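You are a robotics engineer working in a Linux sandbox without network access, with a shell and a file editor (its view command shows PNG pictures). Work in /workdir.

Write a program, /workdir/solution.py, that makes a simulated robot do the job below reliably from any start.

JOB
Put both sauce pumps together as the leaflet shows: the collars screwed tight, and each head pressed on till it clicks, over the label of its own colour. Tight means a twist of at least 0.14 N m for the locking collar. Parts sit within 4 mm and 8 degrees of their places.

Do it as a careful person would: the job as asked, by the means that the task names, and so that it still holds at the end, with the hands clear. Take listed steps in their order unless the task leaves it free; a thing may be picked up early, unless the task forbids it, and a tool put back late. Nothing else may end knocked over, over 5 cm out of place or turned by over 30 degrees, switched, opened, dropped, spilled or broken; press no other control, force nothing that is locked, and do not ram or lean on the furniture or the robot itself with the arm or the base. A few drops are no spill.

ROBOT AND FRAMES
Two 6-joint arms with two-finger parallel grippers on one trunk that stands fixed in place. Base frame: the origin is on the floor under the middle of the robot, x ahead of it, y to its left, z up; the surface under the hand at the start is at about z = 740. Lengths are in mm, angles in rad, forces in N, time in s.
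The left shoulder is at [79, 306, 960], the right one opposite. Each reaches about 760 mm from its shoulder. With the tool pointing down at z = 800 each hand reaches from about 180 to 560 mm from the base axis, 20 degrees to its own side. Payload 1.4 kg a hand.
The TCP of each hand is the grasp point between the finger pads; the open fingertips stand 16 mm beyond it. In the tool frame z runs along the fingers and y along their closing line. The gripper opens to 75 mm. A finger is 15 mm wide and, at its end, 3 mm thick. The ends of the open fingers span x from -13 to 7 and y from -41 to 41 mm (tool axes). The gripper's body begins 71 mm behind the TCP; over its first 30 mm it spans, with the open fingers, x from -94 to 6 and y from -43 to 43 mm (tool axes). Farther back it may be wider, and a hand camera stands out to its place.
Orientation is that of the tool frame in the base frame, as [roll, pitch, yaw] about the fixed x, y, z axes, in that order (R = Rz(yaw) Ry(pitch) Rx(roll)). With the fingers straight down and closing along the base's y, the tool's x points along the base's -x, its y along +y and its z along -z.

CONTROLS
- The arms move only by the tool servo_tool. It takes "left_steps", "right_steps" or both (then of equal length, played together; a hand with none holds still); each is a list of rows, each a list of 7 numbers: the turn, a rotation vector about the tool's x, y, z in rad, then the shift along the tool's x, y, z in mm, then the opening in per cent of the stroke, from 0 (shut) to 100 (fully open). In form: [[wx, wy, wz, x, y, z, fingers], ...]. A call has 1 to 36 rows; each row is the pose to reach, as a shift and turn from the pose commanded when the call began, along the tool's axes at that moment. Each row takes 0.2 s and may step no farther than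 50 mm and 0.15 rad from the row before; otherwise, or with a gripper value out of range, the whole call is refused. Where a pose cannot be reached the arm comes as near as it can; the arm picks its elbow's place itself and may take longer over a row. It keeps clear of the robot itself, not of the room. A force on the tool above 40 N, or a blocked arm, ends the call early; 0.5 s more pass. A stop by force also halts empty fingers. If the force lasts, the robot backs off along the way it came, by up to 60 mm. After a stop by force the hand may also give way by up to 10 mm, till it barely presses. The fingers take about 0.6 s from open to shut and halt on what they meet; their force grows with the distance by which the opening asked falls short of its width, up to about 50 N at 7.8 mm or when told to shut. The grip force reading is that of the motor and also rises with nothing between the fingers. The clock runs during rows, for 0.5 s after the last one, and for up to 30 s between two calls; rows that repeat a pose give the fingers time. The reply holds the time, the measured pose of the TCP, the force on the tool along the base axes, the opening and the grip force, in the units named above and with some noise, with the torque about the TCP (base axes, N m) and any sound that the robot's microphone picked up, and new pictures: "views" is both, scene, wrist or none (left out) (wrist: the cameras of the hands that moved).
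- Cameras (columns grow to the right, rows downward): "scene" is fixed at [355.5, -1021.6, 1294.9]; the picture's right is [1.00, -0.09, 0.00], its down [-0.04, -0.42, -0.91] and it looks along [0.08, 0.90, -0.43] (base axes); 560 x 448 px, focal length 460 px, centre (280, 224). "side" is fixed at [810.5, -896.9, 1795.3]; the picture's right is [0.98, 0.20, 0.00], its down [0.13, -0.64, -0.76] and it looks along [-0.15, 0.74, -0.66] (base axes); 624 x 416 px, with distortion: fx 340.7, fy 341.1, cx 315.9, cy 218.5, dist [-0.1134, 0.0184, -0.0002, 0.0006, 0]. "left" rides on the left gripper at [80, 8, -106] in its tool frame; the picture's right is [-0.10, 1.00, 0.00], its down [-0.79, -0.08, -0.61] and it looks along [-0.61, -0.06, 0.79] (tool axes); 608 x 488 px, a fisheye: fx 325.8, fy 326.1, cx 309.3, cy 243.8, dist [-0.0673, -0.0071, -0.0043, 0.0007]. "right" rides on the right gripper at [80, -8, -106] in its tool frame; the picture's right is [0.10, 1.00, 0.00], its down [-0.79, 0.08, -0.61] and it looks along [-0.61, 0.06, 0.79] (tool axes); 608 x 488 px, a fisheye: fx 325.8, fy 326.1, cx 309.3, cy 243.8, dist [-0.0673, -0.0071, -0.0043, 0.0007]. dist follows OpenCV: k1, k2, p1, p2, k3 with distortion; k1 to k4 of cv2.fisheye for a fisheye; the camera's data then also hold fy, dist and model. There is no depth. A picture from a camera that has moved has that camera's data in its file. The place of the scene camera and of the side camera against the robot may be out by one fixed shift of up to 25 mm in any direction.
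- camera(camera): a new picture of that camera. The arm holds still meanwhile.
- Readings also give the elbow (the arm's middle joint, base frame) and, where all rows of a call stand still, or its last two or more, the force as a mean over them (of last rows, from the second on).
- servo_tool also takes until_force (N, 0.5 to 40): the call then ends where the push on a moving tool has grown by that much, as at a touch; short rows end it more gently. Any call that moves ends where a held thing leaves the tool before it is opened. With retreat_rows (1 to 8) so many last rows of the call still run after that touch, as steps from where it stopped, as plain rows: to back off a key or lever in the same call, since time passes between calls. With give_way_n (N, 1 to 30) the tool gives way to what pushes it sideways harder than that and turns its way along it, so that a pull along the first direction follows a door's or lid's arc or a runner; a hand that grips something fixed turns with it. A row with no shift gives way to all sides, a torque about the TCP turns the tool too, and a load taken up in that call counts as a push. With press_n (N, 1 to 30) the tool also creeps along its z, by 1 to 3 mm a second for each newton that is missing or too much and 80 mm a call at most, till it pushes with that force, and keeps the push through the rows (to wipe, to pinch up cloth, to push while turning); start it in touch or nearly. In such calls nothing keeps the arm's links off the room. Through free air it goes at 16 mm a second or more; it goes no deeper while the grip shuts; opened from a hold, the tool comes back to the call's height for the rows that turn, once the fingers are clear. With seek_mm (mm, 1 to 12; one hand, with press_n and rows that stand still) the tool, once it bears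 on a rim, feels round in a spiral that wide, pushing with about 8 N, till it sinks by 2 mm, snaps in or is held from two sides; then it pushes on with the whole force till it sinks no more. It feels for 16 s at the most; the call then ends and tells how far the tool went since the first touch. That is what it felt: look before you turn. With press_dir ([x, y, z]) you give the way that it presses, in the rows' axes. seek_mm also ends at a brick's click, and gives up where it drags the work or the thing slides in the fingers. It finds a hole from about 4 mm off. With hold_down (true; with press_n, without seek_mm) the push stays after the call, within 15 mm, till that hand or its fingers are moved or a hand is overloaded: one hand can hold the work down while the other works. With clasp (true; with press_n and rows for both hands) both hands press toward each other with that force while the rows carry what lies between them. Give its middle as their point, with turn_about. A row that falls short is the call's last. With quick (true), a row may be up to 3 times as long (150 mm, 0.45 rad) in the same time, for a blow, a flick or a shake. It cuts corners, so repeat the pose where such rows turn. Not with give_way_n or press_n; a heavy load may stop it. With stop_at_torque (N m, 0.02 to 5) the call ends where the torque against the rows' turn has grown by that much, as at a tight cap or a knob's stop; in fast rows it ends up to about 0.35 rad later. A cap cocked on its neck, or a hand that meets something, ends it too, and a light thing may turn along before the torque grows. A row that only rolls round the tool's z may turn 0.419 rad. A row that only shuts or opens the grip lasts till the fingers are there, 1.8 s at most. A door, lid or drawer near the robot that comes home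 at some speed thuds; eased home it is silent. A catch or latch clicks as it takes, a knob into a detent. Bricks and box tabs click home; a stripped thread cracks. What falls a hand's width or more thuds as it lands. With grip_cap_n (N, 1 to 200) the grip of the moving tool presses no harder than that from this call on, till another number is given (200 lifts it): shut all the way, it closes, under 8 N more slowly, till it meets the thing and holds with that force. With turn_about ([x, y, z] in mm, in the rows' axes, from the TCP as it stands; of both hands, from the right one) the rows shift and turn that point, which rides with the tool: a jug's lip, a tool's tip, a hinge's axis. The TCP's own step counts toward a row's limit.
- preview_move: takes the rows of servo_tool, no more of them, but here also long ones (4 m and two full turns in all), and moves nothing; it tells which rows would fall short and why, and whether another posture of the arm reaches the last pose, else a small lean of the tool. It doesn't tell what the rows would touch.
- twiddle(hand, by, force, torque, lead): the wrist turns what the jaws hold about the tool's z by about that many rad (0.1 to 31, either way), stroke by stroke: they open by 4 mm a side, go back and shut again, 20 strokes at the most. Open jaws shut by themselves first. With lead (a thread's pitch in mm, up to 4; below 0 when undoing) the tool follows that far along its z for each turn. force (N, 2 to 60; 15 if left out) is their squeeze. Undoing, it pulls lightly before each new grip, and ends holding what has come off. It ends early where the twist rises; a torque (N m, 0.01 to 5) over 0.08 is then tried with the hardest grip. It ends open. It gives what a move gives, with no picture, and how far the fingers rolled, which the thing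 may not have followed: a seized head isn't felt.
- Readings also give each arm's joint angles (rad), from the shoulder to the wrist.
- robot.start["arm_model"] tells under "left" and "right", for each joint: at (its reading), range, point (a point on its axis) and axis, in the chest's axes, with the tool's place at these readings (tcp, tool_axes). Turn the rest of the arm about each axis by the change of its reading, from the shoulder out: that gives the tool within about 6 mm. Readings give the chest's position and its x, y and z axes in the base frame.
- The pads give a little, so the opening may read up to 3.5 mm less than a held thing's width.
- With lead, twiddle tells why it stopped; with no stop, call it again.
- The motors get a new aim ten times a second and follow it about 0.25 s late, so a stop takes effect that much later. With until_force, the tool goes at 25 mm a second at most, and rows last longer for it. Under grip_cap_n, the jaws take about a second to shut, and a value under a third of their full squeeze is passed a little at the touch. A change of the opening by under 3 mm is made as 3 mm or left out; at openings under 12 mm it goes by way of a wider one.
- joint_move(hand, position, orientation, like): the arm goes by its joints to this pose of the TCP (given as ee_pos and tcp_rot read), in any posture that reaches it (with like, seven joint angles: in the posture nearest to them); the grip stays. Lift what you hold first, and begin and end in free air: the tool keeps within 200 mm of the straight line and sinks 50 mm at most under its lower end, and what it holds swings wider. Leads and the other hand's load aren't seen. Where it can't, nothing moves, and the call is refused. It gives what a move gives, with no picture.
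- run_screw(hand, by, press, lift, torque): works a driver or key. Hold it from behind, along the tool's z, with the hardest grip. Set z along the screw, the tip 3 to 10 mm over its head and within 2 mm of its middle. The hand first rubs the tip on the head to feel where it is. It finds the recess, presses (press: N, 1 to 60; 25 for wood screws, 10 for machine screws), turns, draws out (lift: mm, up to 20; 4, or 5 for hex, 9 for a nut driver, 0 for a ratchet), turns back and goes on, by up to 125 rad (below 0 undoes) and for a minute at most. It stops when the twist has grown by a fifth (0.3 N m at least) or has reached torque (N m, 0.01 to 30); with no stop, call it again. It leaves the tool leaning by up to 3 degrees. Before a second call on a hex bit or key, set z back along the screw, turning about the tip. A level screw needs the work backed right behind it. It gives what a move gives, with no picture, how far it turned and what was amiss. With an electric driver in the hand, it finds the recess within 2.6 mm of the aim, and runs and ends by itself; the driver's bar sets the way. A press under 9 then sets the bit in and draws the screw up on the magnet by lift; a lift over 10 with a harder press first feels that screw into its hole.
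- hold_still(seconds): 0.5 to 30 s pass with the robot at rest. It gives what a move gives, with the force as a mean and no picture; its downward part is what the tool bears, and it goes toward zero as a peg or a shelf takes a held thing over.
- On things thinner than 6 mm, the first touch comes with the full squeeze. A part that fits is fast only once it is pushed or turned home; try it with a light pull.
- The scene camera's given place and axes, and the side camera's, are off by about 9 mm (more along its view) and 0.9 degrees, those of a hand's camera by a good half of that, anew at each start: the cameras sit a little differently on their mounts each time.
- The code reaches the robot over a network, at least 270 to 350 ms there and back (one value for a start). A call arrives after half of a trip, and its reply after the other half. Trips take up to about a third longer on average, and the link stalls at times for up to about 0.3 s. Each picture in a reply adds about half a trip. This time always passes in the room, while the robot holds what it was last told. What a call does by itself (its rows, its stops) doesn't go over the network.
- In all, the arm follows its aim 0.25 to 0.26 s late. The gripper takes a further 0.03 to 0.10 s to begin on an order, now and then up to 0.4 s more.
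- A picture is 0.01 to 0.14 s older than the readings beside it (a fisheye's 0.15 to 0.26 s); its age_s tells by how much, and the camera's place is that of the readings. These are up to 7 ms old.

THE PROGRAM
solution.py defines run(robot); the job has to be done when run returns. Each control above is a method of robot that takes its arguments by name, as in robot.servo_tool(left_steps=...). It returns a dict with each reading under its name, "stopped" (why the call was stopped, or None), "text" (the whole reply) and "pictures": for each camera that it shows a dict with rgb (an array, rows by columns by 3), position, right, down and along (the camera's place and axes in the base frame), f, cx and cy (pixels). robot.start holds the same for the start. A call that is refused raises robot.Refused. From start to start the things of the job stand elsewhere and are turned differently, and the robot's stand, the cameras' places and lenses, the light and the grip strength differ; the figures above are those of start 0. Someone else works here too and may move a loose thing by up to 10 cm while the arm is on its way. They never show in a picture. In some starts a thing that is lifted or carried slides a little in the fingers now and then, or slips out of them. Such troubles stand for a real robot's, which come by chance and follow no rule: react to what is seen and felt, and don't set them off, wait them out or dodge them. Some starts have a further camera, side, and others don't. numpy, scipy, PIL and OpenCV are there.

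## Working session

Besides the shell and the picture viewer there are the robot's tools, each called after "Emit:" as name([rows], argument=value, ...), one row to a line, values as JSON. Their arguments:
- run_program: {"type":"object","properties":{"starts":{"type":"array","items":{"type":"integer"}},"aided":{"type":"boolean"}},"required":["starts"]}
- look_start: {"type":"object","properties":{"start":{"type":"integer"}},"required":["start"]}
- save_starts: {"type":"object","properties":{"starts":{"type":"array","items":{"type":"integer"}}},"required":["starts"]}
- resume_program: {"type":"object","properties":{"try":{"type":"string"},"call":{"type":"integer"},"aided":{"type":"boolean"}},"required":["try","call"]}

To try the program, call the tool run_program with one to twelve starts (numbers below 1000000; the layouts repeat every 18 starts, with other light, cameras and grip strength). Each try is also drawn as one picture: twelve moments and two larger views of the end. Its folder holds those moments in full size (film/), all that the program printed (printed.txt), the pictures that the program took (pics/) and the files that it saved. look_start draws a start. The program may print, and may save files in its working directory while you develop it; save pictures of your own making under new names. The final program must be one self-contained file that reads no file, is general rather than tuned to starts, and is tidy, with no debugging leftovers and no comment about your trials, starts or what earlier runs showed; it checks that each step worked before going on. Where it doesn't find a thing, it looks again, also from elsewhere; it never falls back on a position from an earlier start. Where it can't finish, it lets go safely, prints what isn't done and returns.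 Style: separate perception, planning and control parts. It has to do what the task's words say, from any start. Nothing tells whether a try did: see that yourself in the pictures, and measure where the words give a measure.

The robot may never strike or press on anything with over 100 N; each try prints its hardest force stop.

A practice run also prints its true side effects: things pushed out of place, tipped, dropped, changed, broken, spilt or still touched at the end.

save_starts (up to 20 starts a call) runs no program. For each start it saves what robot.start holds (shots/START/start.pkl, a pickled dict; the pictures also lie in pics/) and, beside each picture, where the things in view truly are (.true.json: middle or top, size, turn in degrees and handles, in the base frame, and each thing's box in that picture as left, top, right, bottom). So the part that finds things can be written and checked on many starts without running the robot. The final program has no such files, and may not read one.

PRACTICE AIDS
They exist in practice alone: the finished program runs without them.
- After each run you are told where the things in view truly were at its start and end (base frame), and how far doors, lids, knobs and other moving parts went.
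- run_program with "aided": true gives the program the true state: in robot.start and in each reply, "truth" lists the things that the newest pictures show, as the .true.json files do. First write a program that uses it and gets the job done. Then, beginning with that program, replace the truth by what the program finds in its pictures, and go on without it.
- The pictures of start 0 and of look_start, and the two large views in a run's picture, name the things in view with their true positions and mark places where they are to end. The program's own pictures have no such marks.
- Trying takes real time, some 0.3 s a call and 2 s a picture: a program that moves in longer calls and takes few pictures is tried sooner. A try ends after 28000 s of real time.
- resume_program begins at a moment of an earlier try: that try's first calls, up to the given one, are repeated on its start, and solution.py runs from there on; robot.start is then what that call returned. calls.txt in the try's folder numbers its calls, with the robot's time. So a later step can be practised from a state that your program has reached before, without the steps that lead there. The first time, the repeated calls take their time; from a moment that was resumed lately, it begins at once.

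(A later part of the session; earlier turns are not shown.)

```bash
cd /workdir; cat src/k_*.py src/l_*.py dev/x_harness.py dev/x_a.py
```

```text
# ======================================================================
# Control: taking parts and putting them in
# ======================================================================

HOVER = 7.0
UNTOUCHED = spread(0.1, 0.1, 0.002, 0.002)
TOUCHED = spread(0.5, 0.7, 0.01, 0.01)


def aim_weights(kind):
    """How many mm of miss at the mouth each part of a twist counts for."""
    return np.diag([1, 1, 0.3, 14, 14, 80 / kind.folds if kind.folds else 3])


# How a part goes in: into which of the parts before it, through a mouth how high on that one, how deep, from how far
# above it is brought, with which pushes in turn, how far short still counts as home, and how loose its support is.
Fitting = namedtuple("Fitting", "support mouth depth clear forces short wobble")
FIRM, SHAKY = spread(0.2, 0.2, 0.003, 0.006), spread(0.3, 1.0, 0.015, 0.001)
FITTINGS = {JAR: Fitting(None, 50, 44, 16, (3, 6), 2.5, FIRM), LID: Fitting(JAR, 105, 6, 16, (6, 12, 20), 0.8, 0 * FIRM),
            BARREL: Fitting(LID, 14, 80, 16, (4, 8), 2.0, FIRM), SPRING: Fitting(BARREL, 110, 36, 16, (0, 2), 10, FIRM),
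            PISTON: Fitting(BARREL, 110, 44, 16, (2, 6, 10), 2.0, FIRM), COLLAR: Fitting(PISTON, 75, 36.7, 29, (3, 5, 7), 2.5, SHAKY),
            **{kind: Fitting(PISTON, 88, 11, 16, (8, 16, 25), 1.5, SHAKY) for kind in HEADS.values()}}


class Seat:
    """Where a part goes: down through the mouth of its support."""

    def __init__(self, kind, colour, stand, stack):
        self.fitting, self.stack = FITTINGS[kind], list(stack)
        self.support = next((part for part in stack if part.kind is self.fitting.support), stand)
        self.mouth = np.array([BAY_X[colour] * (self.support is stand), 0, self.fitting.mouth])
        self.depth, self.turn = self.fitting.depth, 0.0
        self.guide = stand if kind.folds == 1 else self.support

    def at(self, height):
        """The part's pose with its foot so far above the mouth."""
        return upright(*(apply(self.support.pose, self.mouth) + EZ * height), yaw_of(self.guide.pose) + self.turn)

    def offset(self, part):
        """Where the part's foot is from the mouth."""
        return part.pose[:3, 3] - self.at(0)[:3, 3]


class Fitter:
    """Picks parts up and sets them into their seats, by eye."""

    def __init__(self, scene, hands, eyes):
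        self.scene, self.hands, self.eyes = scene, hands, eyes

    def reach_for(self, hand, part, target, lift):
        """Brings the open hand down from so far above to a pose that is a function of the part's."""
        hand.partner.withdraw()
        above = shifted(target(), EZ * lift)
        hand.travel(Space(self.scene, hand.arm).raised(hand.arm.joints_for(above), max(TABLE + 150 - above[2, 3], 30)))
        self.eyes.look(hand, part)
        hand.travel(hand.arm.joints_for(shifted(target(), EZ * lift)))
        self.eyes.look(hand, part)
        hand.settle(shifted(target(), EZ * lift), PAD, 2.0, np.diag([1, 1, 0.3, 35, 35, 35]))
        hand.slide(target())

    def pick_up(self, part, leg):
        hand = self.hands[leg.arm.side]
        hand.opening = min(leg.hold.width + SPARE_OPENING, FULL_OPENING)
        self.reach_for(hand, part, lambda: part.pose @ leg.grip, lift_for(part.kind))
        self.eyes.look(hand, part)
        hand.settle(part.pose @ leg.grip, PAD, 1.3)
        self.grip(hand, part, leg.hold)
        hand.slide(shifted(hand.arm.tool, EZ * 25))
        self.scene.loosen(part, spread(0.5, 0.5, 0.01, 0.01))
        self.eyes.look(hand, part)

    def grip(self, hand, part, hold):
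        """Shuts the fingers on a part, which the pads then centre and square."""
        hand.set_opening(0, grip_cap_n=hold.force)
        if not -5 < hand.arm.stance.opening - hold.width < 2.5:
            raise Snag(f"the fingers did not close on the {part.kind.name}")
        self.scene.hand_over(part, hand.arm)
        self.scene.loosen(part, part.give(0.5, 2.0, 0.5, 0.05, 0.02, 0.05))
        centre = part.place[:3, :3] @ (EZ * (hold.height + 5))
        self.scene.insist(part, np.r_[EY, np.cross(centre, EY)], -(part.place[:3, 3] + centre)[1], 0.3)
        for axis in part.place[:3, :3].T:
            if abs(axis[1]) < 0.3 and (len(hold.azimuths) == 2 or axis @ part.place[:3, 2] > 0.9):
                self.scene.insist(part, np.r_[0, 0, 0, np.cross(axis, EY)], -axis[1], 0.012)

    def measure(self, hand, watcher, part, seat, touched=False):
        """Looks at the part and its seat with both cameras."""
        self.scene.loosen(part, TOUCHED if touched else UNTOUCHED)
        if touched and seat.stack:
            self.scene.jostle(seat.stack, seat.stack[0].pose[:3, 3], spread(0.6, 0.02, 0.001, 0.01))
            self.scene.loosen(seat.support, seat.fitting.wobble)
        for eye in filter(None, (watcher, hand)):
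            self.eyes.look(eye, seat.support, part)

    def take_aim(self, hand, part, seat, within):
        """Puts the part on the shoulder's arc through the mouth, a little over it."""
        arc = hand.arc(part.pose[:3, 3])
        along_arc = np.eye(6) - np.outer(arc * (1, 1, 0, 1, 1, 1), np.eye(6)[2])
        target = nudged(seat.at(0), arc * HOVER) @ inverse(part.place)
        hand.settle(target, part.place[:3, 3], within, aim_weights(part.kind) @ along_arc)

    def lower(self, hand, part, seat, height, force=None):
        return hand.slide(seat.at(height) @ inverse(part.place), 0.25, force, part.place[:3, 3])

    def dip(self, hand, part, seat, depth):
        hand.dip(part.pose[:3, 3], depth)

    def bring(self, hand, part, seat):
        """Carries a part to just above its seat; gives the hand that watches it there, if any can."""
        hand.travel(hand.arm.joints_for(seat.at(seat.fitting.clear) @ inverse(part.place)))
        seated = seat.at(-seat.depth) @ inverse(part.place)
        reserved = hand.arm.hand_bulk(seated, hand.arm.stance.opening) + hand.arm.links_at(hand.arm.joints_for(seated))
        watcher = self.eyes.watch(hand, seat.at(5)[:3, 3], (part, seat.support, *seat.stack), reserved)
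        self.measure(hand, watcher, part, seat, True)
        return watcher

    def enter(self, hand, watcher, part, seat):
        """Gets the part's foot into the mouth."""
        for _ in range(8):
            self.take_aim(hand, part, seat, 2.0)
            self.measure(hand, watcher, part, seat)
            self.take_aim(hand, part, seat, 0.6)
            self.dip(hand, part, seat, seat.offset(part)[2] + 8)
            reached = seat.offset(part)[2]
            self.measure(hand, watcher, part, seat, True)
            if max(reached, seat.offset(part)[2]) < -min(seat.depth / 5, 2.8):
                return
            hand.slide(shifted(hand.arm.tool, EZ * (HOVER + 7 - seat.offset(part)[2])))
        raise Snag(f"the {part.kind.name} does not go in")

    def push_home(self, hand, watcher, part, seat):
        """Takes a part that has entered down to its seat, harder each time that it falls short."""
        if seat.depth > 20:
            self.lower(hand, part, seat, 12 - seat.depth, 0)
            self.measure(hand, watcher, part, seat, True)
        for force in seat.fitting.forces:
            self.lower(hand, part, seat, -seat.depth, (0, force))
            self.measure(hand, watcher, part, seat, True)
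            if seat.offset(part)[2] < seat.fitting.short - seat.depth:
                return
        raise Snag(f"the {part.kind.name} does not go home")

    def release(self, hand, part, hold):
        hand.relax()
        self.scene.hand_over(part, None)
        hand.set_opening(hold.width + RELEASE_OPENING)

    def let_go(self, hand, part, hold):
        self.release(hand, part, hold)
        hand.slide(shifted(hand.arm.tool, EZ * (OVER_PISTON if part.kind is COLLAR else lift_for(part.kind))))
        self.scene.loosen(part, spread(1.0, 1.5, 0.015, 0.02))

    def set_down(self, hand, part, leg):
        """Stands a held part on a free spot."""
        hand.travel(hand.arm.joints_for(shifted(leg.goal, EZ * 25) @ inverse(part.place)))
        self.scene.loosen(part, UNTOUCHED)
        self.eyes.look(hand, part)
        hand.settle(shifted(leg.goal, EZ * 15) @ inverse(part.place), part.place[:3, 3], 2.0)
        hand.slide(shifted(leg.goal, -EZ) @ inverse(part.place), 0.25, (0, 2), part.place[:3, 3])
        self.let_go(hand, part, leg.hold)
        self.scene.put(part, standing(self.scene, part.pose), FRESH)
        self.eyes.look(hand, part)

    def fetch(self, part, seat):
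        """Gets a part into a hand that can take it to its seat; gives that last leg."""
        for _ in range(4):
            leg, direct = plan_leg(self.scene, part, seat.at(-seat.depth), seat.depth + seat.fitting.clear, seat.stack)
            self.pick_up(part, leg)
            if direct:
                seat.turn += yaw_of(leg.goal) - yaw_of(seat.at(0))
                return leg
            self.set_down(self.hands[leg.arm.side], part, leg)
        raise Snag(f"no grip takes the {part.kind.name} to its place")

    def set_in(self, part, seat):
        leg = self.fetch(part, seat)
        hand = self.hands[leg.arm.side]
        watcher = self.bring(hand, part, seat)
        self.enter(hand, watcher, part, seat)
        return hand, watcher, leg

    def install(self, part, seat):
        hand, watcher, leg = self.set_in(part, seat)
        self.push_home(hand, watcher, part, seat)
        self.let_go(hand, part, leg.hold)
        if part.kind is SPRING:
            self.scene.put(part, seat.at(-104), spread(0.5, 0.5, 0.001, 0.001))
        self.measure(hand, watcher, part, seat, True)
        if watcher:
            watcher.withdraw()


# ======================================================================
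# Control: screwing a collar on
# ======================================================================

THREAD_LEAD = 2.0
TIGHT = 0.27
STACK_PLAY = 0.09


class Screwer:
    """Turns one collar stroke by stroke, in ever smaller steps as the twist (N m) rises, till it is tight."""

    def __init__(self, fitter, collar, stack):
        self.fitter, self.collar, self.hold = fitter, collar, HOLDS[COLLAR][0]
        self.stroke = plan_stroke(fitter.scene, collar, stack)
        self.hand = fitter.hands[self.stroke.arm.side]
        self.idle_moments = []
        self.turned = 0.0

    def tool_at(self, angle):
        """The tool's pose so far into a stroke."""
        return pose(self.collar.pose[:3, 3]) @ grip_of(self.hold, self.stroke.azimuth - angle, self.stroke.pitch)

    def swing_round(self, start, end):
        """Takes the open hand round the collar from one angle of the stroke to another."""
        astray = difference(self.hand.arm.tool, self.tool_at(start))
        self.hand.trace([nudged(self.tool_at(start + share * (end - start)), astray * (1 - share))
                         for share in np.linspace(0, 1, 50)], 1.0)

    def twist(self):
        """The moment against the turn, beyond what the arm's own friction showed while the collar ran free."""
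        if len(self.idle_moments) < 8:
            self.idle_moments.append(self.hand.wrench[5])
        return self.hand.wrench[5] - np.median(self.idle_moments)

    def turn(self):
        """One stroke with the collar in hand; gives how far it went and whether the collar is tight."""
        first, axis, point = self.hand.arm.tool, self.collar.middle, self.collar.place[:3, 3]

        def turn_to(angle, force):
            target = shifted(swing(EZ, axis, -angle) @ first, -EZ * THREAD_LEAD * angle / (2 * np.pi))
            self.hand.slide(target, 0.8, force, point)

        angle, twist = 0.0, 0.0 if not self.turned else 0.1
        while angle < self.stroke.sweep and twist < TIGHT:
            angle = min(angle + (0.3 if twist < 0.08 else 0.06 if twist < 0.15 else 0.025), self.stroke.sweep)
            turn_to(angle, 2.5)
            twist = self.twist()
        if twist >= TIGHT:
            angle -= STACK_PLAY + twist / STIFFNESS[5]
            turn_to(angle, 0)
        self.turned += angle
        return angle, twist >= TIGHT

    def tighten(self):
        hand, middle = self.hand, self.stroke.sweep / 2
        hand.opening = self.hold.width + RELEASE_OPENING
        self.fitter.reach_for(hand, self.collar, lambda: self.tool_at(middle), OVER_PISTON)
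        angle, tight = middle, False
        while not tight and self.turned < 9 * np.pi:
            self.swing_round(angle, 0)
            self.fitter.eyes.look(hand, self.collar)
            hand.settle(self.tool_at(0), PAD, 1.3)
            self.fitter.grip(hand, self.collar, self.hold)
            angle, tight = self.turn()
            self.fitter.release(hand, self.collar, self.hold)
            self.fitter.scene.loosen(self.collar, spread(0.7, 0.7, 0.01, 0.01))
        self.swing_round(angle, middle)
        hand.slide(shifted(hand.arm.tool, EZ * OVER_PISTON))
        if not tight:
            raise Snag("the collar does not get tight")


# ======================================================================
# The job
# ======================================================================

class Job:
    def __init__(self, robot):
        self.scene = Scene(robot.start)
        self.hands = {side: Hand(robot, self.scene, side) for side in SIDES}
        self.hands["left"].partner, self.hands["right"].partner = self.hands["right"], self.hands["left"]
        self.eyes = Eyes(self.scene, self.hands)
        self.fitter = Fitter(self.scene, self.hands, self.eyes)
        self.stacks = {colour: [] for colour in BAY_X}

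    def seat_for(self, kind, colour):
        return Seat(kind, colour, self.eyes.stand, self.stacks[colour])

    def part_for(self, kind, colour):
        """Of the loose parts of a kind, the one on this bay's side."""
        fitted = [part for stack in self.stacks.values() for part in stack]
        loose = [thing for thing in self.scene.things if thing.kind is kind and thing not in fitted]
        if not loose:
            raise Snag(f"no {kind.name} was found")
        sideways = self.eyes.stand.pose[1, 0] * BAY_X[colour]
        return max(loose, key=lambda part: part.pose[1, 3] * sideways)

    def step(self, kind, colour):
        part = self.part_for(kind, colour)
        self.fitter.install(part, self.seat_for(kind, colour))
        self.stacks[colour].append(part)

# ---------------- dev harness ----------------
import pickle, io, os, time, traceback, glob
np.set_printoptions(precision=2,suppress=True,linewidth=200)
ALLK={k.name:k for k in (STAND,*TRAYS.values(),JAR,LID,BARREL,SPRING,PISTON,COLLAR,*HEADS.values())}
class Proxy:
    def __init__(s,robot,n=0): s.robot=robot;s.n=n;s.start=robot.start;s.Refused=robot.Refused;s.last=None;s.truth={}
    def __getattr__(s,name):
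        f=getattr(s.robot,name)
        def g(**k):
            try: r=f(**k)
            except s.Refused as e:
                log('REFUSED',name,e);raise
            s.n+=1;s.last=r if 'time' in r else s.last
            extra=[l for l in r['text'].split('\n') if not l.startswith(('time','left_','right_','chest','camera','picture'))and l.strip() and 'joints allow' not in l]
            if name!='camera' and (r['stopped'] or extra): log('   !',name,r['stopped'],extra)
            if 'truth' in r and r.get('pictures'): s.truth=r['truth']
            return r
        return g
T0=(time.time(),time.process_time());PX=[None];LOGF=[None]
def log(*a):
    if LOGF[0] is None: LOGF[0]=open('log.txt','w')
    print('%4d'%(PX[0].n if PX[0] else 0),*[round(x,2) if isinstance(x,float) else x for x in a],file=LOGF[0],flush=True)
class Pk(pickle.Pickler):
    def persistent_id(s,o):
        if isinstance(o,Proxy): return ('robot',0)
        if isinstance(o,Kind): return ('kind',o.name)
        if isinstance(o,type) and globals().get(o.__name__) is o and o.__module__==Scene.__module__: return ('cls',o.__name__)
class Upk(pickle.Unpickler):
    def persistent_load(s,p): return PX[0] if p[0]=='robot' else ALLK[p[1]] if p[0]=='kind' else globals()[p[1]]
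def checkpoint(job,tag):
    for a in job.scene.arms.values(): a.lens.channels=None
    with open(f'ck_{PX[0].n}.pkl','wb') as f: Pk(f).dump(job)
    log('CHECKPOINT',tag,'t',PX[0].last and PX[0].last.get('time'),'wall %.0f cpu %.0f'%(time.time()-T0[0],time.process_time()-T0[1]))
def restore(path):
    PX[0].n=int(path.split('_')[-1][:-4]);job=Upk(open(path,'rb')).load()
    job.hands["left"].partner, job.hands["right"].partner = job.hands["right"], job.hands["left"]
    if not hasattr(job.eyes,'last_postures'): job.eyes.last_postures={h:h.joints for h in job.hands.values()}
    for a in job.scene.arms.values():
        if not hasattr(a,'abode'): a.abode=a.stance.joints
    for h in job.hands.values():
        if not hasattr(h,'travel_lag'): h.travel_lag,h.landing_lag=h.learnt_lag,np.zeros((2,6))
    for t in job.scene.things:
        if not hasattr(t,'freedom'): t.freedom=NUDGE
    return job
def wrapm(cls,name,after=None,before=None):
    f=getattr(cls,name)
    def g(self,*a,**k):
        if before: before(self,*a,**k)
        r=f(self,*a,**k)
        if after: after(self,r,*a,**k)
        return r
    setattr(cls,name,g)
LOOKS=[]
def after_look(self,r,hand,*focus):
    v,F=r
    log('  look',hand.side[0],' '.join('%s%s:%.2f/%d'%('*' if t in focus else '',t.kind.name.replace(' ','')[:7],f.quality,f.extent) for t,f in F.items() if t in focus or f.extent>25 and f.quality<.5))
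    LOOKS.append(dict(n=PX[0].n,side=v.side,camera=v.camera,lens=(v.focal,v.centre,v.distortion),things=[(t.kind.name,t.pose,t in focus,t.lost,t.holder and t.holder.side) for t in self.scene.things],
        tools={s:(a.tool,a.stance.opening) for s,a in self.scene.arms.items()}))
wrapm(Eyes,'look',after_look)
def rel(part,seat):
    d=difference(part.pose,seat.at(0));return 'off %s rot %s'%(d[:3].round(1),np.degrees(d[3:]).round(1))
def tru(part):
    c=[t for t in (PX[0].truth['things'] if isinstance(PX[0].truth,dict) else PX[0].truth) if part.kind.name.split()[-1] in t['name'] and 'centre' in t] if PX[0].truth else []
    if not c: return ''
    t=min(c,key=lambda t:np.linalg.norm(t['centre']-part.middle));return '%s %s y%.0f t%.0f'%(part.kind.name[:3],np.array(t['centre']).round().astype(int),t['yaw'],t['tilt'])
def fz(hand): return 'F %s M %s'%(hand.wrench[:3].round(1),hand.wrench[3:].round(2))
wrapm(Fitter,'measure',lambda s,r,hand,w,part,seat,*a,**k:log(' measured',rel(part,seat),'sd',np.sqrt(np.diag(s.scene.doubt_between(part,seat.support,part.pose[:3,3]))).round(2),'supp z %.1f tilt %.1f'%(seat.support.pose[2,3],np.degrees(tilt_of(seat.support.pose))),'|',tru(part),tru(seat.support)))
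wrapm(Fitter,'take_aim',lambda s,r,hand,part,seat,h,*a,**k:log(' aimed',rel(part,seat),'at mouth',(seat.offset(part)-hand.arc(part.pose[:3,3])[:3]*seat.offset(part)[2])[:2]))
wrapm(Fitter,'dip',lambda s,r,hand,part,seat,h,*a,**k:log(' dipped',h,rel(part,seat),'at mouth',(seat.offset(part)-hand.arc(part.pose[:3,3])[:3]*seat.offset(part)[2])[:2],fz(hand)))
wrapm(Fitter,'lower',lambda s,r,hand,part,seat,h,*a,**k:log(' lowered',h,a,rel(part,seat),fz(hand)))
wrapm(Fitter,'grip',lambda s,r,hand,part,hold:log(' gripped',hand.arm.stance.opening,PX[0].last[hand.side+'_grasp_force'],'place',part.place[:3,3].round(1),fz(hand)))
wrapm(Fitter,'pick_up',before=lambda s,part,leg:log('PICK',part.kind.name,leg.arm.side,'at',part.pose[:3,3].round(),'pitch %.0f cost %.1f h %.0f'%(-np.degrees(np.arcsin(leg.grip[2,0])),leg.cost,leg.hold.height)))
wrapm(Scene,'take_bearings',lambda s,f,v,t:log('   bearings %.2f/%d'%(f.quality,f.extent),(f.twist*[1,1,1,1e3,1e3,1e3]).round(1),'ASTRAY' if s.covariance[s.arms[v.side].slot,s.arms[v.side].slot][30,30]>1.5 else ''))
def log_loosen(s,t,c):
    if np.array_equal(c,t.slack()): log('   SHIFTED',t.kind.name)
wrapm(Scene,'loosen',before=log_loosen)
def start_harness(robot,ck=None):
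    PX[0]=Proxy(robot)
    return restore(ck) if ck else Job(PX[0])
def end_harness():
    pickle.dump(LOOKS,open('looks.pkl','wb'))
def stack_truth(part):
    T=PX[0].truth or []
    return ' '.join('%s%s/y%.0f/t%.0f'%(t['name'].split()[-1][:3],np.array(t['centre']).round().astype(int),t['yaw'],t['tilt']) for t in T if 'yaw' in t and 'centre' in t and np.linalg.norm(np.array(t['centre'])[:2]-part.pose[:2,3])<15)
TW=[]
wrapm(Screwer,'twist',lambda s,r:TW.append('%.2f'%r))
def after_turn(s,r): log(' stroke %.0f tight %s total %.0f idle %.2f z %.1f'%(np.degrees(r[0]),r[1],np.degrees(s.turned),np.median(s.idle_moments),s.collar.pose[2,3]),' '.join(TW),fz(s.hand));TW.clear()
wrapm(Screwer,'turn',after_turn)
wrapm(Screwer,'tighten',before=lambda s:log('SCREW',s.hand.side,'pitch %.0f sweep %.0f'%(np.degrees(s.stroke.pitch),np.degrees(s.stroke.sweep))))
def run(robot):
    job=start_harness(robot,'/workdir/runs/033_start0/ck_730.pkl')
    f=job.fitter
    try:
        c='yellow';part=job.part_for(HEADS[c],c);seat=job.seat_for(HEADS[c],c)
        leg=f.fetch(part,seat)
        hand=f.hands[leg.arm.side];w=f.bring(hand,part,seat)
        job.tmp=(hand,w,leg,part,seat);checkpoint(job,'brought')
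        f.take_aim(hand,part,seat,2.0);f.measure(hand,w,part,seat);f.take_aim(hand,part,seat,.6)
        f.dip(hand,part,seat,seat.offset(part)[2]+8);f.measure(hand,w,part,seat,True)
        checkpoint(job,'dipped')
        foot=seat.at(0)
        for force in range(2,30,2):
            h=part.pose[2,3]-foot[2,3]-1
            hand.slide(shifted(foot,EZ*h)@inverse(part.place),.25,force,part.place[:3,3])
            log('force',force,difference(part.pose,foot).round(2),fz(hand))
            f.eyes.look(hand,part);log(stack_truth(part))
    except Exception:
        log(traceback.format_exc());checkpoint(job,'fail')
    checkpoint(job,'end')
    end_harness()
```

```bash
cd /workdir; cat src/d_*.py; ls runs | tail -40; cat dev/t21.py dev/t23.py dev/lib2.py dev/lib3.py; cat dev/lg.sh
```

```text
# ======================================================================
# Perception: pictures and the edges in them
# ======================================================================

BRIGHTNESS = np.array([1, 1, 1, 0]) / 3
# By cue: the mix of log colours and texture that rises on the way out of the thing, and the slope of a clear edge.
CUE_MIX = np.array([BRIGHTNESS, BRIGHTNESS, (-0.9, 1.15, -0.25, 0), (0.15, -0.95, 0.8, 0), (-0.5, -0.5, 1, 0),
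                    BRIGHTNESS, (0, 0, 0, -1), -BRIGHTNESS, -BRIGHTNESS], np.float32)
CUE_SLOPE = np.array([0.04, 0.05, 0.06, 0.06, 0.025, 0.04, 0.012, 0.04, 0.04])
UNSIGNED = (ANY, SEAM)
PROFILE_STEP = 0.5
WAYS = np.array([np.cos(np.arange(16) * np.pi / 8), np.sin(np.arange(16) * np.pi / 8)], np.float32)


class View:
    """A picture of a hand camera, with the readings that go with it."""

    def __init__(self, picture, side, stances):
        self.side, self.stances = side, stances
        self.rgb = np.asarray(picture["rgb"])
        self.focal = np.array([picture["f"], picture.get("fy", picture["f"])])
        self.centre = np.array([picture["cx"], picture["cy"]])
        self.distortion = np.asarray(picture["dist"], float)
        colours = np.log(self.rgb.astype(np.float32) + 25)
        grey = colours.mean(-1)
        detail = cv2.GaussianBlur(grey, (0, 0), 0.7) - cv2.GaussianBlur(grey, (0, 0), 2.5)
        self.channels = np.dstack([colours, cv2.GaussianBlur(np.minimum(np.abs(detail), 0.15), (0, 0), 2.0)])
        self.camera = pose(picture["position"], np.array([picture[k] for k in ("right", "down", "along")]).T)
        self.cover = Bulk()

    def _stretch(self, angle):
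        square = angle * angle
        k = self.distortion
        return 1 + square * (k[0] + square * (k[1] + square * (k[2] + square * k[3])))

    def project(self, points):
        local = (np.asarray(points, float) - self.camera[:3, 3]) @ self.camera[:3, :3]
        off = np.hypot(local[..., 0], local[..., 1]) + 1e-9
        angle = np.minimum(np.arctan2(off, local[..., 2]), 1.4)
        return self.centre + self.focal * local[..., :2] * (angle * self._stretch(angle) / off)[..., None]

    def rays(self, pixels):
        flat = (np.asarray(pixels, float) - self.centre) / self.focal
        off = np.linalg.norm(flat, axis=-1) + 1e-9
        angle = off
        for _ in range(8):
            angle = np.minimum(off / self._stretch(angle), 1.4)
        local = np.concatenate([flat * (np.sin(angle) / off)[..., None], np.cos(angle)[..., None]], -1)
        return local @ self.camera[:3, :3].T

    def on_level(self, pixels, z):
        """Where the pixels' rays meet the level plane at z."""
        rays = self.rays(pixels)
        return self.camera[:3, 3] + rays * ((z - self.camera[2, 3]) / np.minimum(rays[..., 2:], -0.02))

    def in_frame(self, pixels, border=4):
        size = np.array(self.rgb.shape[1::-1])
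        inside = ((pixels > border) & (pixels < size - 1 - border)).all(-1)
        return inside & (np.linalg.norm((pixels - self.centre) / self.focal, axis=-1) < 0.93)

    def pixel_rates(self, points):
        """How each point's pixel moves with the point: n x 2 x 3."""
        return np.stack([self.project(points + d / 2) - self.project(points - d / 2) for d in np.eye(3)], -1)

    def sample(self, image, pixels):
        grid = pixels.astype(np.float32)
        return cv2.remap(image, grid[..., 0], grid[..., 1], cv2.INTER_LINEAR, borderMode=cv2.BORDER_REPLICATE)

    def edge_profiles(self, pixels, normals, cues, reach):
        """The edge strength (1: clear) along each normal, from -reach to reach pixels."""
        pad = 6
        count = int(np.ceil(reach / PROFILE_STEP))
        steps = np.arange(-count - pad, count + pad + 1) * PROFILE_STEP
        line = pixels[:, None] + normals[:, None] * steps[:, None]
        along = (normals[:, ::-1] * (1, -1))[:, None]
        values = sum(self.sample(self.channels, line + along * k) for k in (-1.2, 0, 1.2)) / 3
        if (cues == WIRE).any():
            strip = np.array([self.sample(self.channels, line + along * k) for k in np.arange(-8, 8.1, 1.6)]) @ BRIGHTNESS
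            values[..., 3] = np.minimum(np.abs(np.diff(strip, 2, axis=0)), 0.2).mean(0)
        slope = ndimage.gaussian_filter1d(values, 1.4, axis=1, order=1) / PROFILE_STEP
        bend = ndimage.gaussian_filter1d(values[..., :3], 2.0, axis=1, order=2, truncate=6) / PROFILE_STEP ** 2
        signed = np.maximum(np.einsum("nkc,nc->nk", slope, CUE_MIX[cues]), 0)
        unsigned = np.sqrt((slope[..., :3] ** 2 + 2.5 * (cues == SEAM)[:, None, None] * bend ** 2).mean(-1))
        strength = np.where(np.isin(cues, UNSIGNED)[:, None], unsigned, signed) / CUE_SLOPE[cues][:, None]
        return steps[pad:-pad], strength[:, pad:-pad]

    def nearest_edges(self, pixels, normals, cues, reach):
        """How far out the best edge within reach lies from each pixel, and how clear it is (0 to 1)."""
        steps, strength = self.edge_profiles(pixels, normals, cues, reach + 0.5)
        inner = strength[:, 1:-1]
        peaks = (inner >= strength[:, :-2]) & (inner > strength[:, 2:])
        merit = peaks * np.sqrt(inner) * np.exp(-0.5 * (steps[1:-1] / (0.6 * reach)) ** 2)
        best = merit.argmax(1) + 1
        before, peak, after = (strength[np.arange(len(best)), best + k] for k in (-1, 0, 1))
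        offsets = steps[best] + PROFILE_STEP * np.clip(0.5 * (before - after) / (before - 2 * peak + after - 1e-9), -1, 1)
        return offsets, (merit.max(1) > 0) * peak ** 2 / (peak ** 2 + 0.5)


def oriented_edges(channels, cue):
    """Edge strength (0 to 1) for each of sixteen ways of the normal."""
    level = cv2.GaussianBlur(channels @ CUE_MIX[cue], (0, 0), 0.7)
    slope = np.dstack([cv2.Sobel(level, cv2.CV_32F, *order) / 8 for order in ((1, 0), (0, 1))])
    size = np.linalg.norm(slope, axis=-1, keepdims=True) + np.float32(1e-6)
    agreement = ((slope / size).reshape(-1, 2) @ WAYS).reshape(*level.shape, 16)
    if cue in UNSIGNED:
        agreement = np.abs(agreement)
    return np.maximum(5 * agreement - 4, 0) * (size ** 2 / (size ** 2 + np.float32(0.6 * CUE_SLOPE[cue]) ** 2))


def spread_out(maps, halve=False):
    maps = cv2.dilate(maps, np.ones((3, 3), np.uint8))
    return np.ascontiguousarray(maps[::2, ::2]) if halve else cv2.GaussianBlur(maps, (0, 0), 0.9)


def way_of(normals):
    return np.rint(np.arctan2(normals[:, 1], normals[:, 0]) * 8 / np.pi).astype(int) % 16


class Outline:
    """The edge points of a shape that a view should show, and how they move with the shape's twist."""

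    def __init__(self, view, shape, place, cover):
        eye = view.camera[:3, 3]
        rows = shape.seen_from(apply(inverse(place), eye))
        points = apply(place, rows[:, :3])
        shown = np.flatnonzero(view.in_frame(view.project(points)))
        shown = shown[~shape.bulk(place).hides(eye, points[shown], -0.4)]
        shown = shown[~cover.hides(eye, points[shown], 1.2)]
        self.view, self.rows, self.cues = view, rows[shown], rows[shown, 9].astype(int)
        self.share = rows[shown, 10].sum() / rows[:, 10].sum()
        self.move_to(place)

    def move_to(self, place):
        levers, tangents, outs = (self.rows[:, k:k + 3] @ place[:3, :3].T for k in (0, 3, 6))
        self.pixels = self.view.project(levers + place[:3, 3])
        rates = self.view.pixel_rates(levers + place[:3, 3])
        tangents, outs = (np.einsum("nij,nj->ni", rates, v) for v in (tangents, outs))
        normals = unit(tangents[:, ::-1] * (1, -1))
        self.normals = normals * np.where((normals * outs).sum(1) < 0, -1, 1)[:, None]
        self.weights = np.minimum(1, np.linalg.norm(tangents, axis=1) * self.rows[:, 10] / 5)
        self.rates = np.concatenate([rates, np.cross(levers[:, None], rates)], -1)
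        self.normal_rates = np.einsum("ni,nij->nj", self.normals, self.rates)

    def doubt(self, covariance):
        """How many pixels the edges may be off."""
        return np.sqrt(np.percentile(((self.normal_rates @ covariance) * self.normal_rates).sum(1), 80))

    def search(self, covariance):
        """The twist that lays the outline best on the picture's edges, by a swarm of guesses from coarse to fine."""
        chance = np.random.default_rng(0)
        doubt = self.doubt(covariance)
        top_level = int(np.clip(np.log2(doubt / 1.5), 0, 3))
        some = chance.permutation(len(self.pixels))[:260]
        root = np.linalg.cholesky(covariance + np.eye(6) * 1e-10)
        rates, ways, cues = self.rates[some] @ root, way_of(self.normals[some]), self.cues[some]
        weights = self.weights[some] * np.where(cues == ANY, 1, 1.5)
        low = np.maximum(self.pixels.min(0) - 3.5 * doubt - 6, 0).astype(int)
        high = (self.pixels.max(0) + 3.5 * doubt + 6).astype(int)
        crop = self.view.channels[low[1]:high[1], low[0]:high[0]]
        pyramids = {cue: [oriented_edges(crop, cue)] for cue in set(cues)}
        for pyramid, _ in itertools.product(pyramids.values(), range(top_level)):
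            pyramid.append(spread_out(pyramid[-1], halve=True))
        count = 300 * (1 + top_level)
        guesses = chance.normal(size=(count * (2 + top_level), 6)) * 1.2
        guesses[0] = 0
        firmness = np.einsum("nij,nik->jk", rates, rates) / len(rates)
        for level in range(top_level, -1, -1):
            maps = {cue: spread_out(pyramid[level]) for cue, pyramid in pyramids.items()}
            for narrow in (1.6, 1.0, 0.6):
                moved = (guesses @ rates.reshape(-1, 6).T).reshape(len(guesses), -1, 2) + self.pixels[some] - low
                cells = np.rint(moved / 2 ** level).astype(np.int32)
                scores = -(0.002 + 0.3 / self.weights.sum()) * (guesses ** 2).sum(1)
                for cue, strengths in maps.items():
                    of_cue = cues == cue
                    across = cells[:, of_cue, 0].clip(0, strengths.shape[1] - 1)
                    down = cells[:, of_cue, 1].clip(0, strengths.shape[0] - 1)
                    scores += strengths[down, across, ways[of_cue]] @ weights[of_cue] / weights.sum()
                best = guesses[np.argsort(-scores)[:20]]
                scatter = np.linalg.cholesky(np.linalg.inv(6 * firmness / (narrow * 2 ** level) ** 2 + 5 * np.eye(6)))
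                guesses = np.vstack([best, best[chance.integers(0, 20, count)] + chance.normal(size=(count, 6)) @ scatter.T])
        return root @ best[0]


# The twist that fits best, what the picture tells of it (as information matrix and vector),
# the share of the expected edges that were found, and how much edge was expected.
Fit = namedtuple("Fit", "twist information evidence quality extent")
NO_FIT = Fit(np.zeros(6), np.zeros((6, 6)), np.zeros(6), 0.0, 0.0)
PIXEL_NOISE = 0.6
EDGE_BIAS = 0.3


def fit_shape(view, shape, place, covariance, cover):
    """Fits a shape that is expected at a place, within the covariance of its twist."""
    outline = Outline(view, shape, place, cover)
    twist = np.zeros(6)
    for least in (1.3, 8.0):
        if outline.weights.sum() > 6 and outline.doubt(covariance) > least:
            twist = twist + outline.search(covariance / (1 if least < 2 else 16))
            outline = Outline(view, shape, nudged(place, twist), cover)
    if outline.weights.sum() <= 6:
        return NO_FIT
    prior = block_diag(np.linalg.inv(covariance + np.diag([1e-4] * 3 + [1e-8] * 3)), EDGE_BIAS ** -2)
    for reach in (3.0, 2.2, 1.8):
        offsets, clearness = view.nearest_edges(outline.pixels, outline.normals, outline.cues, reach)
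        rates = np.c_[outline.normal_rates, np.where(outline.cues == WIRE, 3, 1)]
        misses = offsets
        offsets = offsets + rates[:, :6] @ twist
        for _ in range(3):
            weights = outline.weights * clearness / (1 + (misses / (0.33 * reach * rates[:, 6] ** 0.5)) ** 2)
            weighted = rates.T * weights / PIXEL_NOISE ** 2
            information, evidence = weighted @ rates, weighted @ offsets
            solution = np.linalg.solve(information + prior, evidence)
            misses = offsets - rates @ solution
        twist = solution[:6]
        outline.move_to(nudged(place, twist))
    of_bias = information[:6, 6] / (information[6, 6] + prior[6, 6])
    found = outline.weights @ (clearness * (np.abs(misses) < rates[:, 6] ** 0.5)) / outline.weights.sum()
    return Fit(twist, information[:6, :6] - np.outer(of_bias, information[6, :6]), evidence[:6] - of_bias * evidence[6],
               found, outline.weights.sum())
008_start15
008_start4
009_start1
009_start10
009_start3
009_start7
010_start0
011_start0
011_start1
011_start2
011_start3
011_start4
011_start5
011_start6
011_start7
011_start8
012_start0
013_start0
014_start0
015_start0
016_start0
017_start0
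018_start0
019_start0
020_start0
021_start0
022_start0
023_start0
024_start0
025_start0
026_start0
027_start0
028_start0
029_start0
030_start0
031_start0
032_start0
033_start0
034_start0
035_start0
exec(open('/workdir/dev/t19.py').read().split("if __name__")[0])
for s in map(int,sys.argv[1:]):
    sc,views=load(s);T=start_truth(s);t0=time.time()
    by={side:[v for v in views if v.side==side] for side in SIDES}
    for side,vs in by.items():
        for v in vs[:2]: sc.study_fingers(v)
        stand=sight_stand(sc,vs)
        for v in vs: sc.study(v,[stand])
    find_trays(sc,views,stand)
    for v in views: sc.study(v,sc.things)
    sc.doubt_again()
    for side,vs in by.items():
        for v in vs[:2]: sc.study_fingers(v)
    for v in views: sc.study(v,sc.things)
    G=stand.pose@inverse(T[0][1])
    print('START',s,round(time.time()-t0,1),[difference(t.pose,G@p)[[0,1,5]] for t in sc.things for k,p in T if k is t.kind])
    plan=FloorPlan(views)
    for kind,n in ((JAR,2),(LID,2),(BARREL,2),(HEADS['red'],1),(HEADS['yellow'],1),(COLLAR,2),(PISTON,2),(SPRING,2)):
        F=find_parts(sc,plan,kind,n);o=[]
        for p,q in F[:n+2]:
            d=min((difference(p,G@tp) for k,tp in T if k is kind),key=lambda d:np.linalg.norm(d[:3]))
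            o.append('%.2f(%.0f,%.0f)'%(q,np.linalg.norm(d[:3]),57*wrap(d[5],2*np.pi/kind.folds) if kind.folds else 0))
        for p,q in F[:n]: sc.add(kind,p,spread(2,.1,.002,.05))
        print('  ',kind.name,*o,end=';')
    print(round(time.time()-t0,1))
    sc.clutter=plan.cloth();print('   cloth',len(sc.clutter.pieces),sc.clutter.pieces and (sc.clutter.corners().min(0),sc.clutter.corners().max(0)))
    pickle.dump((sc,views),open(f'/tmp/sc{s}.pkl','wb')) if 0 else 0
exec(open('/workdir/dev/lib2.py').read())
print(np.degrees(BESIDE_SPOUT))
for s in map(int,sys.argv[1:]):
    d=pickle.load(open(f'shots/{s}/start.pkl','rb'));sc=Scene(d)
    for k,p in start_truth(s): sc.add(k,p,spread(1,.3,.003,.01))
    stand=sc.things[0];t0=time.time()
    bays={c:stand.pose@pose((x,0,0)) for c,x in BAY_X.items()}
    left_bay=max(bays,key=lambda c:bays[c][1,3])
    o=[]
    for kind,z,rise in ((JAR,3,62),(LID,102.2,20),(BARREL,36,95),(SPRING,106,55),(PISTON,99,62),(COLLAR,136,65),(None,176,28)):
        for c in bays:
            if kind: part=[t for t in sc.things if t.kind is kind and not hasattr(t,'done')];part=(max if (c==left_bay if os.environ.get('NEAR') else c=='red') else min)(part,key=lambda t:t.pose[1,3])
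            else: part=[t for t in sc.things if t.kind is HEADS[c]][0]
            seat=bays[c]@pose((0,0,z))
            try:
                leg,direct=plan_leg(sc,part,seat,rise,[t for t in sc.things if getattr(t,'done',0)==c])
                o.append('%s%s%d:%.0f'%('' if direct else '*',leg.arm.side[0],round(np.degrees(np.arcsin(leg.grip[2,0])*-1)),leg.cost))
            except Snag as e: o.append('NONE')
            part.place=seat;part.done=c
    print(s,' '.join(o),round(time.time()-t0))
import sys,pickle,json,glob,time,os
sys.path.insert(0,'/workdir/dev')
exec(compile(''.join(open(f).read() for f in sorted(glob.glob('/workdir/src/*.py'))),'SRC','exec'))
from plot import plot,grid
np.set_printoptions(precision=2,suppress=True,linewidth=170)
exec(open('/workdir/dev/truth.py').read())
def draw(v,items,sc=1.5,box=None,gamma=0.7,text=''):
    im=(255*(v.rgb[:,:,::-1]/255.)**gamma).astype(np.uint8)
    box=box or (0,0,608,488)
    im=cv2.resize(im[box[1]:box[3],box[0]:box[2]],None,fx=sc,fy=sc,interpolation=cv2.INTER_CUBIC)
    for uv in items:
      for u in uv:
        cv2.circle(im,tuple((((u-box[:2]+.5)*sc-.5)*8).astype(int)),7 if sc>2 else 4,(0,255,0),-1,cv2.LINE_AA,3)
    cv2.putText(im,text,(3,14),0,.5,(0,255,255))
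    return im
def outlines(sc,v,things=None):
    return [Outline(v,t.kind.shape,t.pose,sc.cover(v.side,t)).pixels for t in things or sc.things]
exec(open('/workdir/dev/lib2.py').read())
exec(open('/workdir/dev/x_harness.py').read())
LOGF[0]=sys.stdout
class Dummy: start=None;Refused=Exception
PX[0]=Proxy(Dummy)
def setarm(hand,q,opening=None):
    hand.scene.take_stances({hand.side:Stance(q,np.zeros(6),hand.arm.stance.opening if opening is None else opening)});hand.command=q.copy()
#!/bin/bash
grep -v "^ *[0-9]* *File\|~~~\|^      \|look\|bearings.*\] $" /workdir/runs/$1*/log.txt | sed -E 's/ +/ /g;s/\[ /[/g;s/ sd \[[^]]*\]//;s/measured off/m/;s/aimed off/a/' | cut -c1-${2:-150}
```

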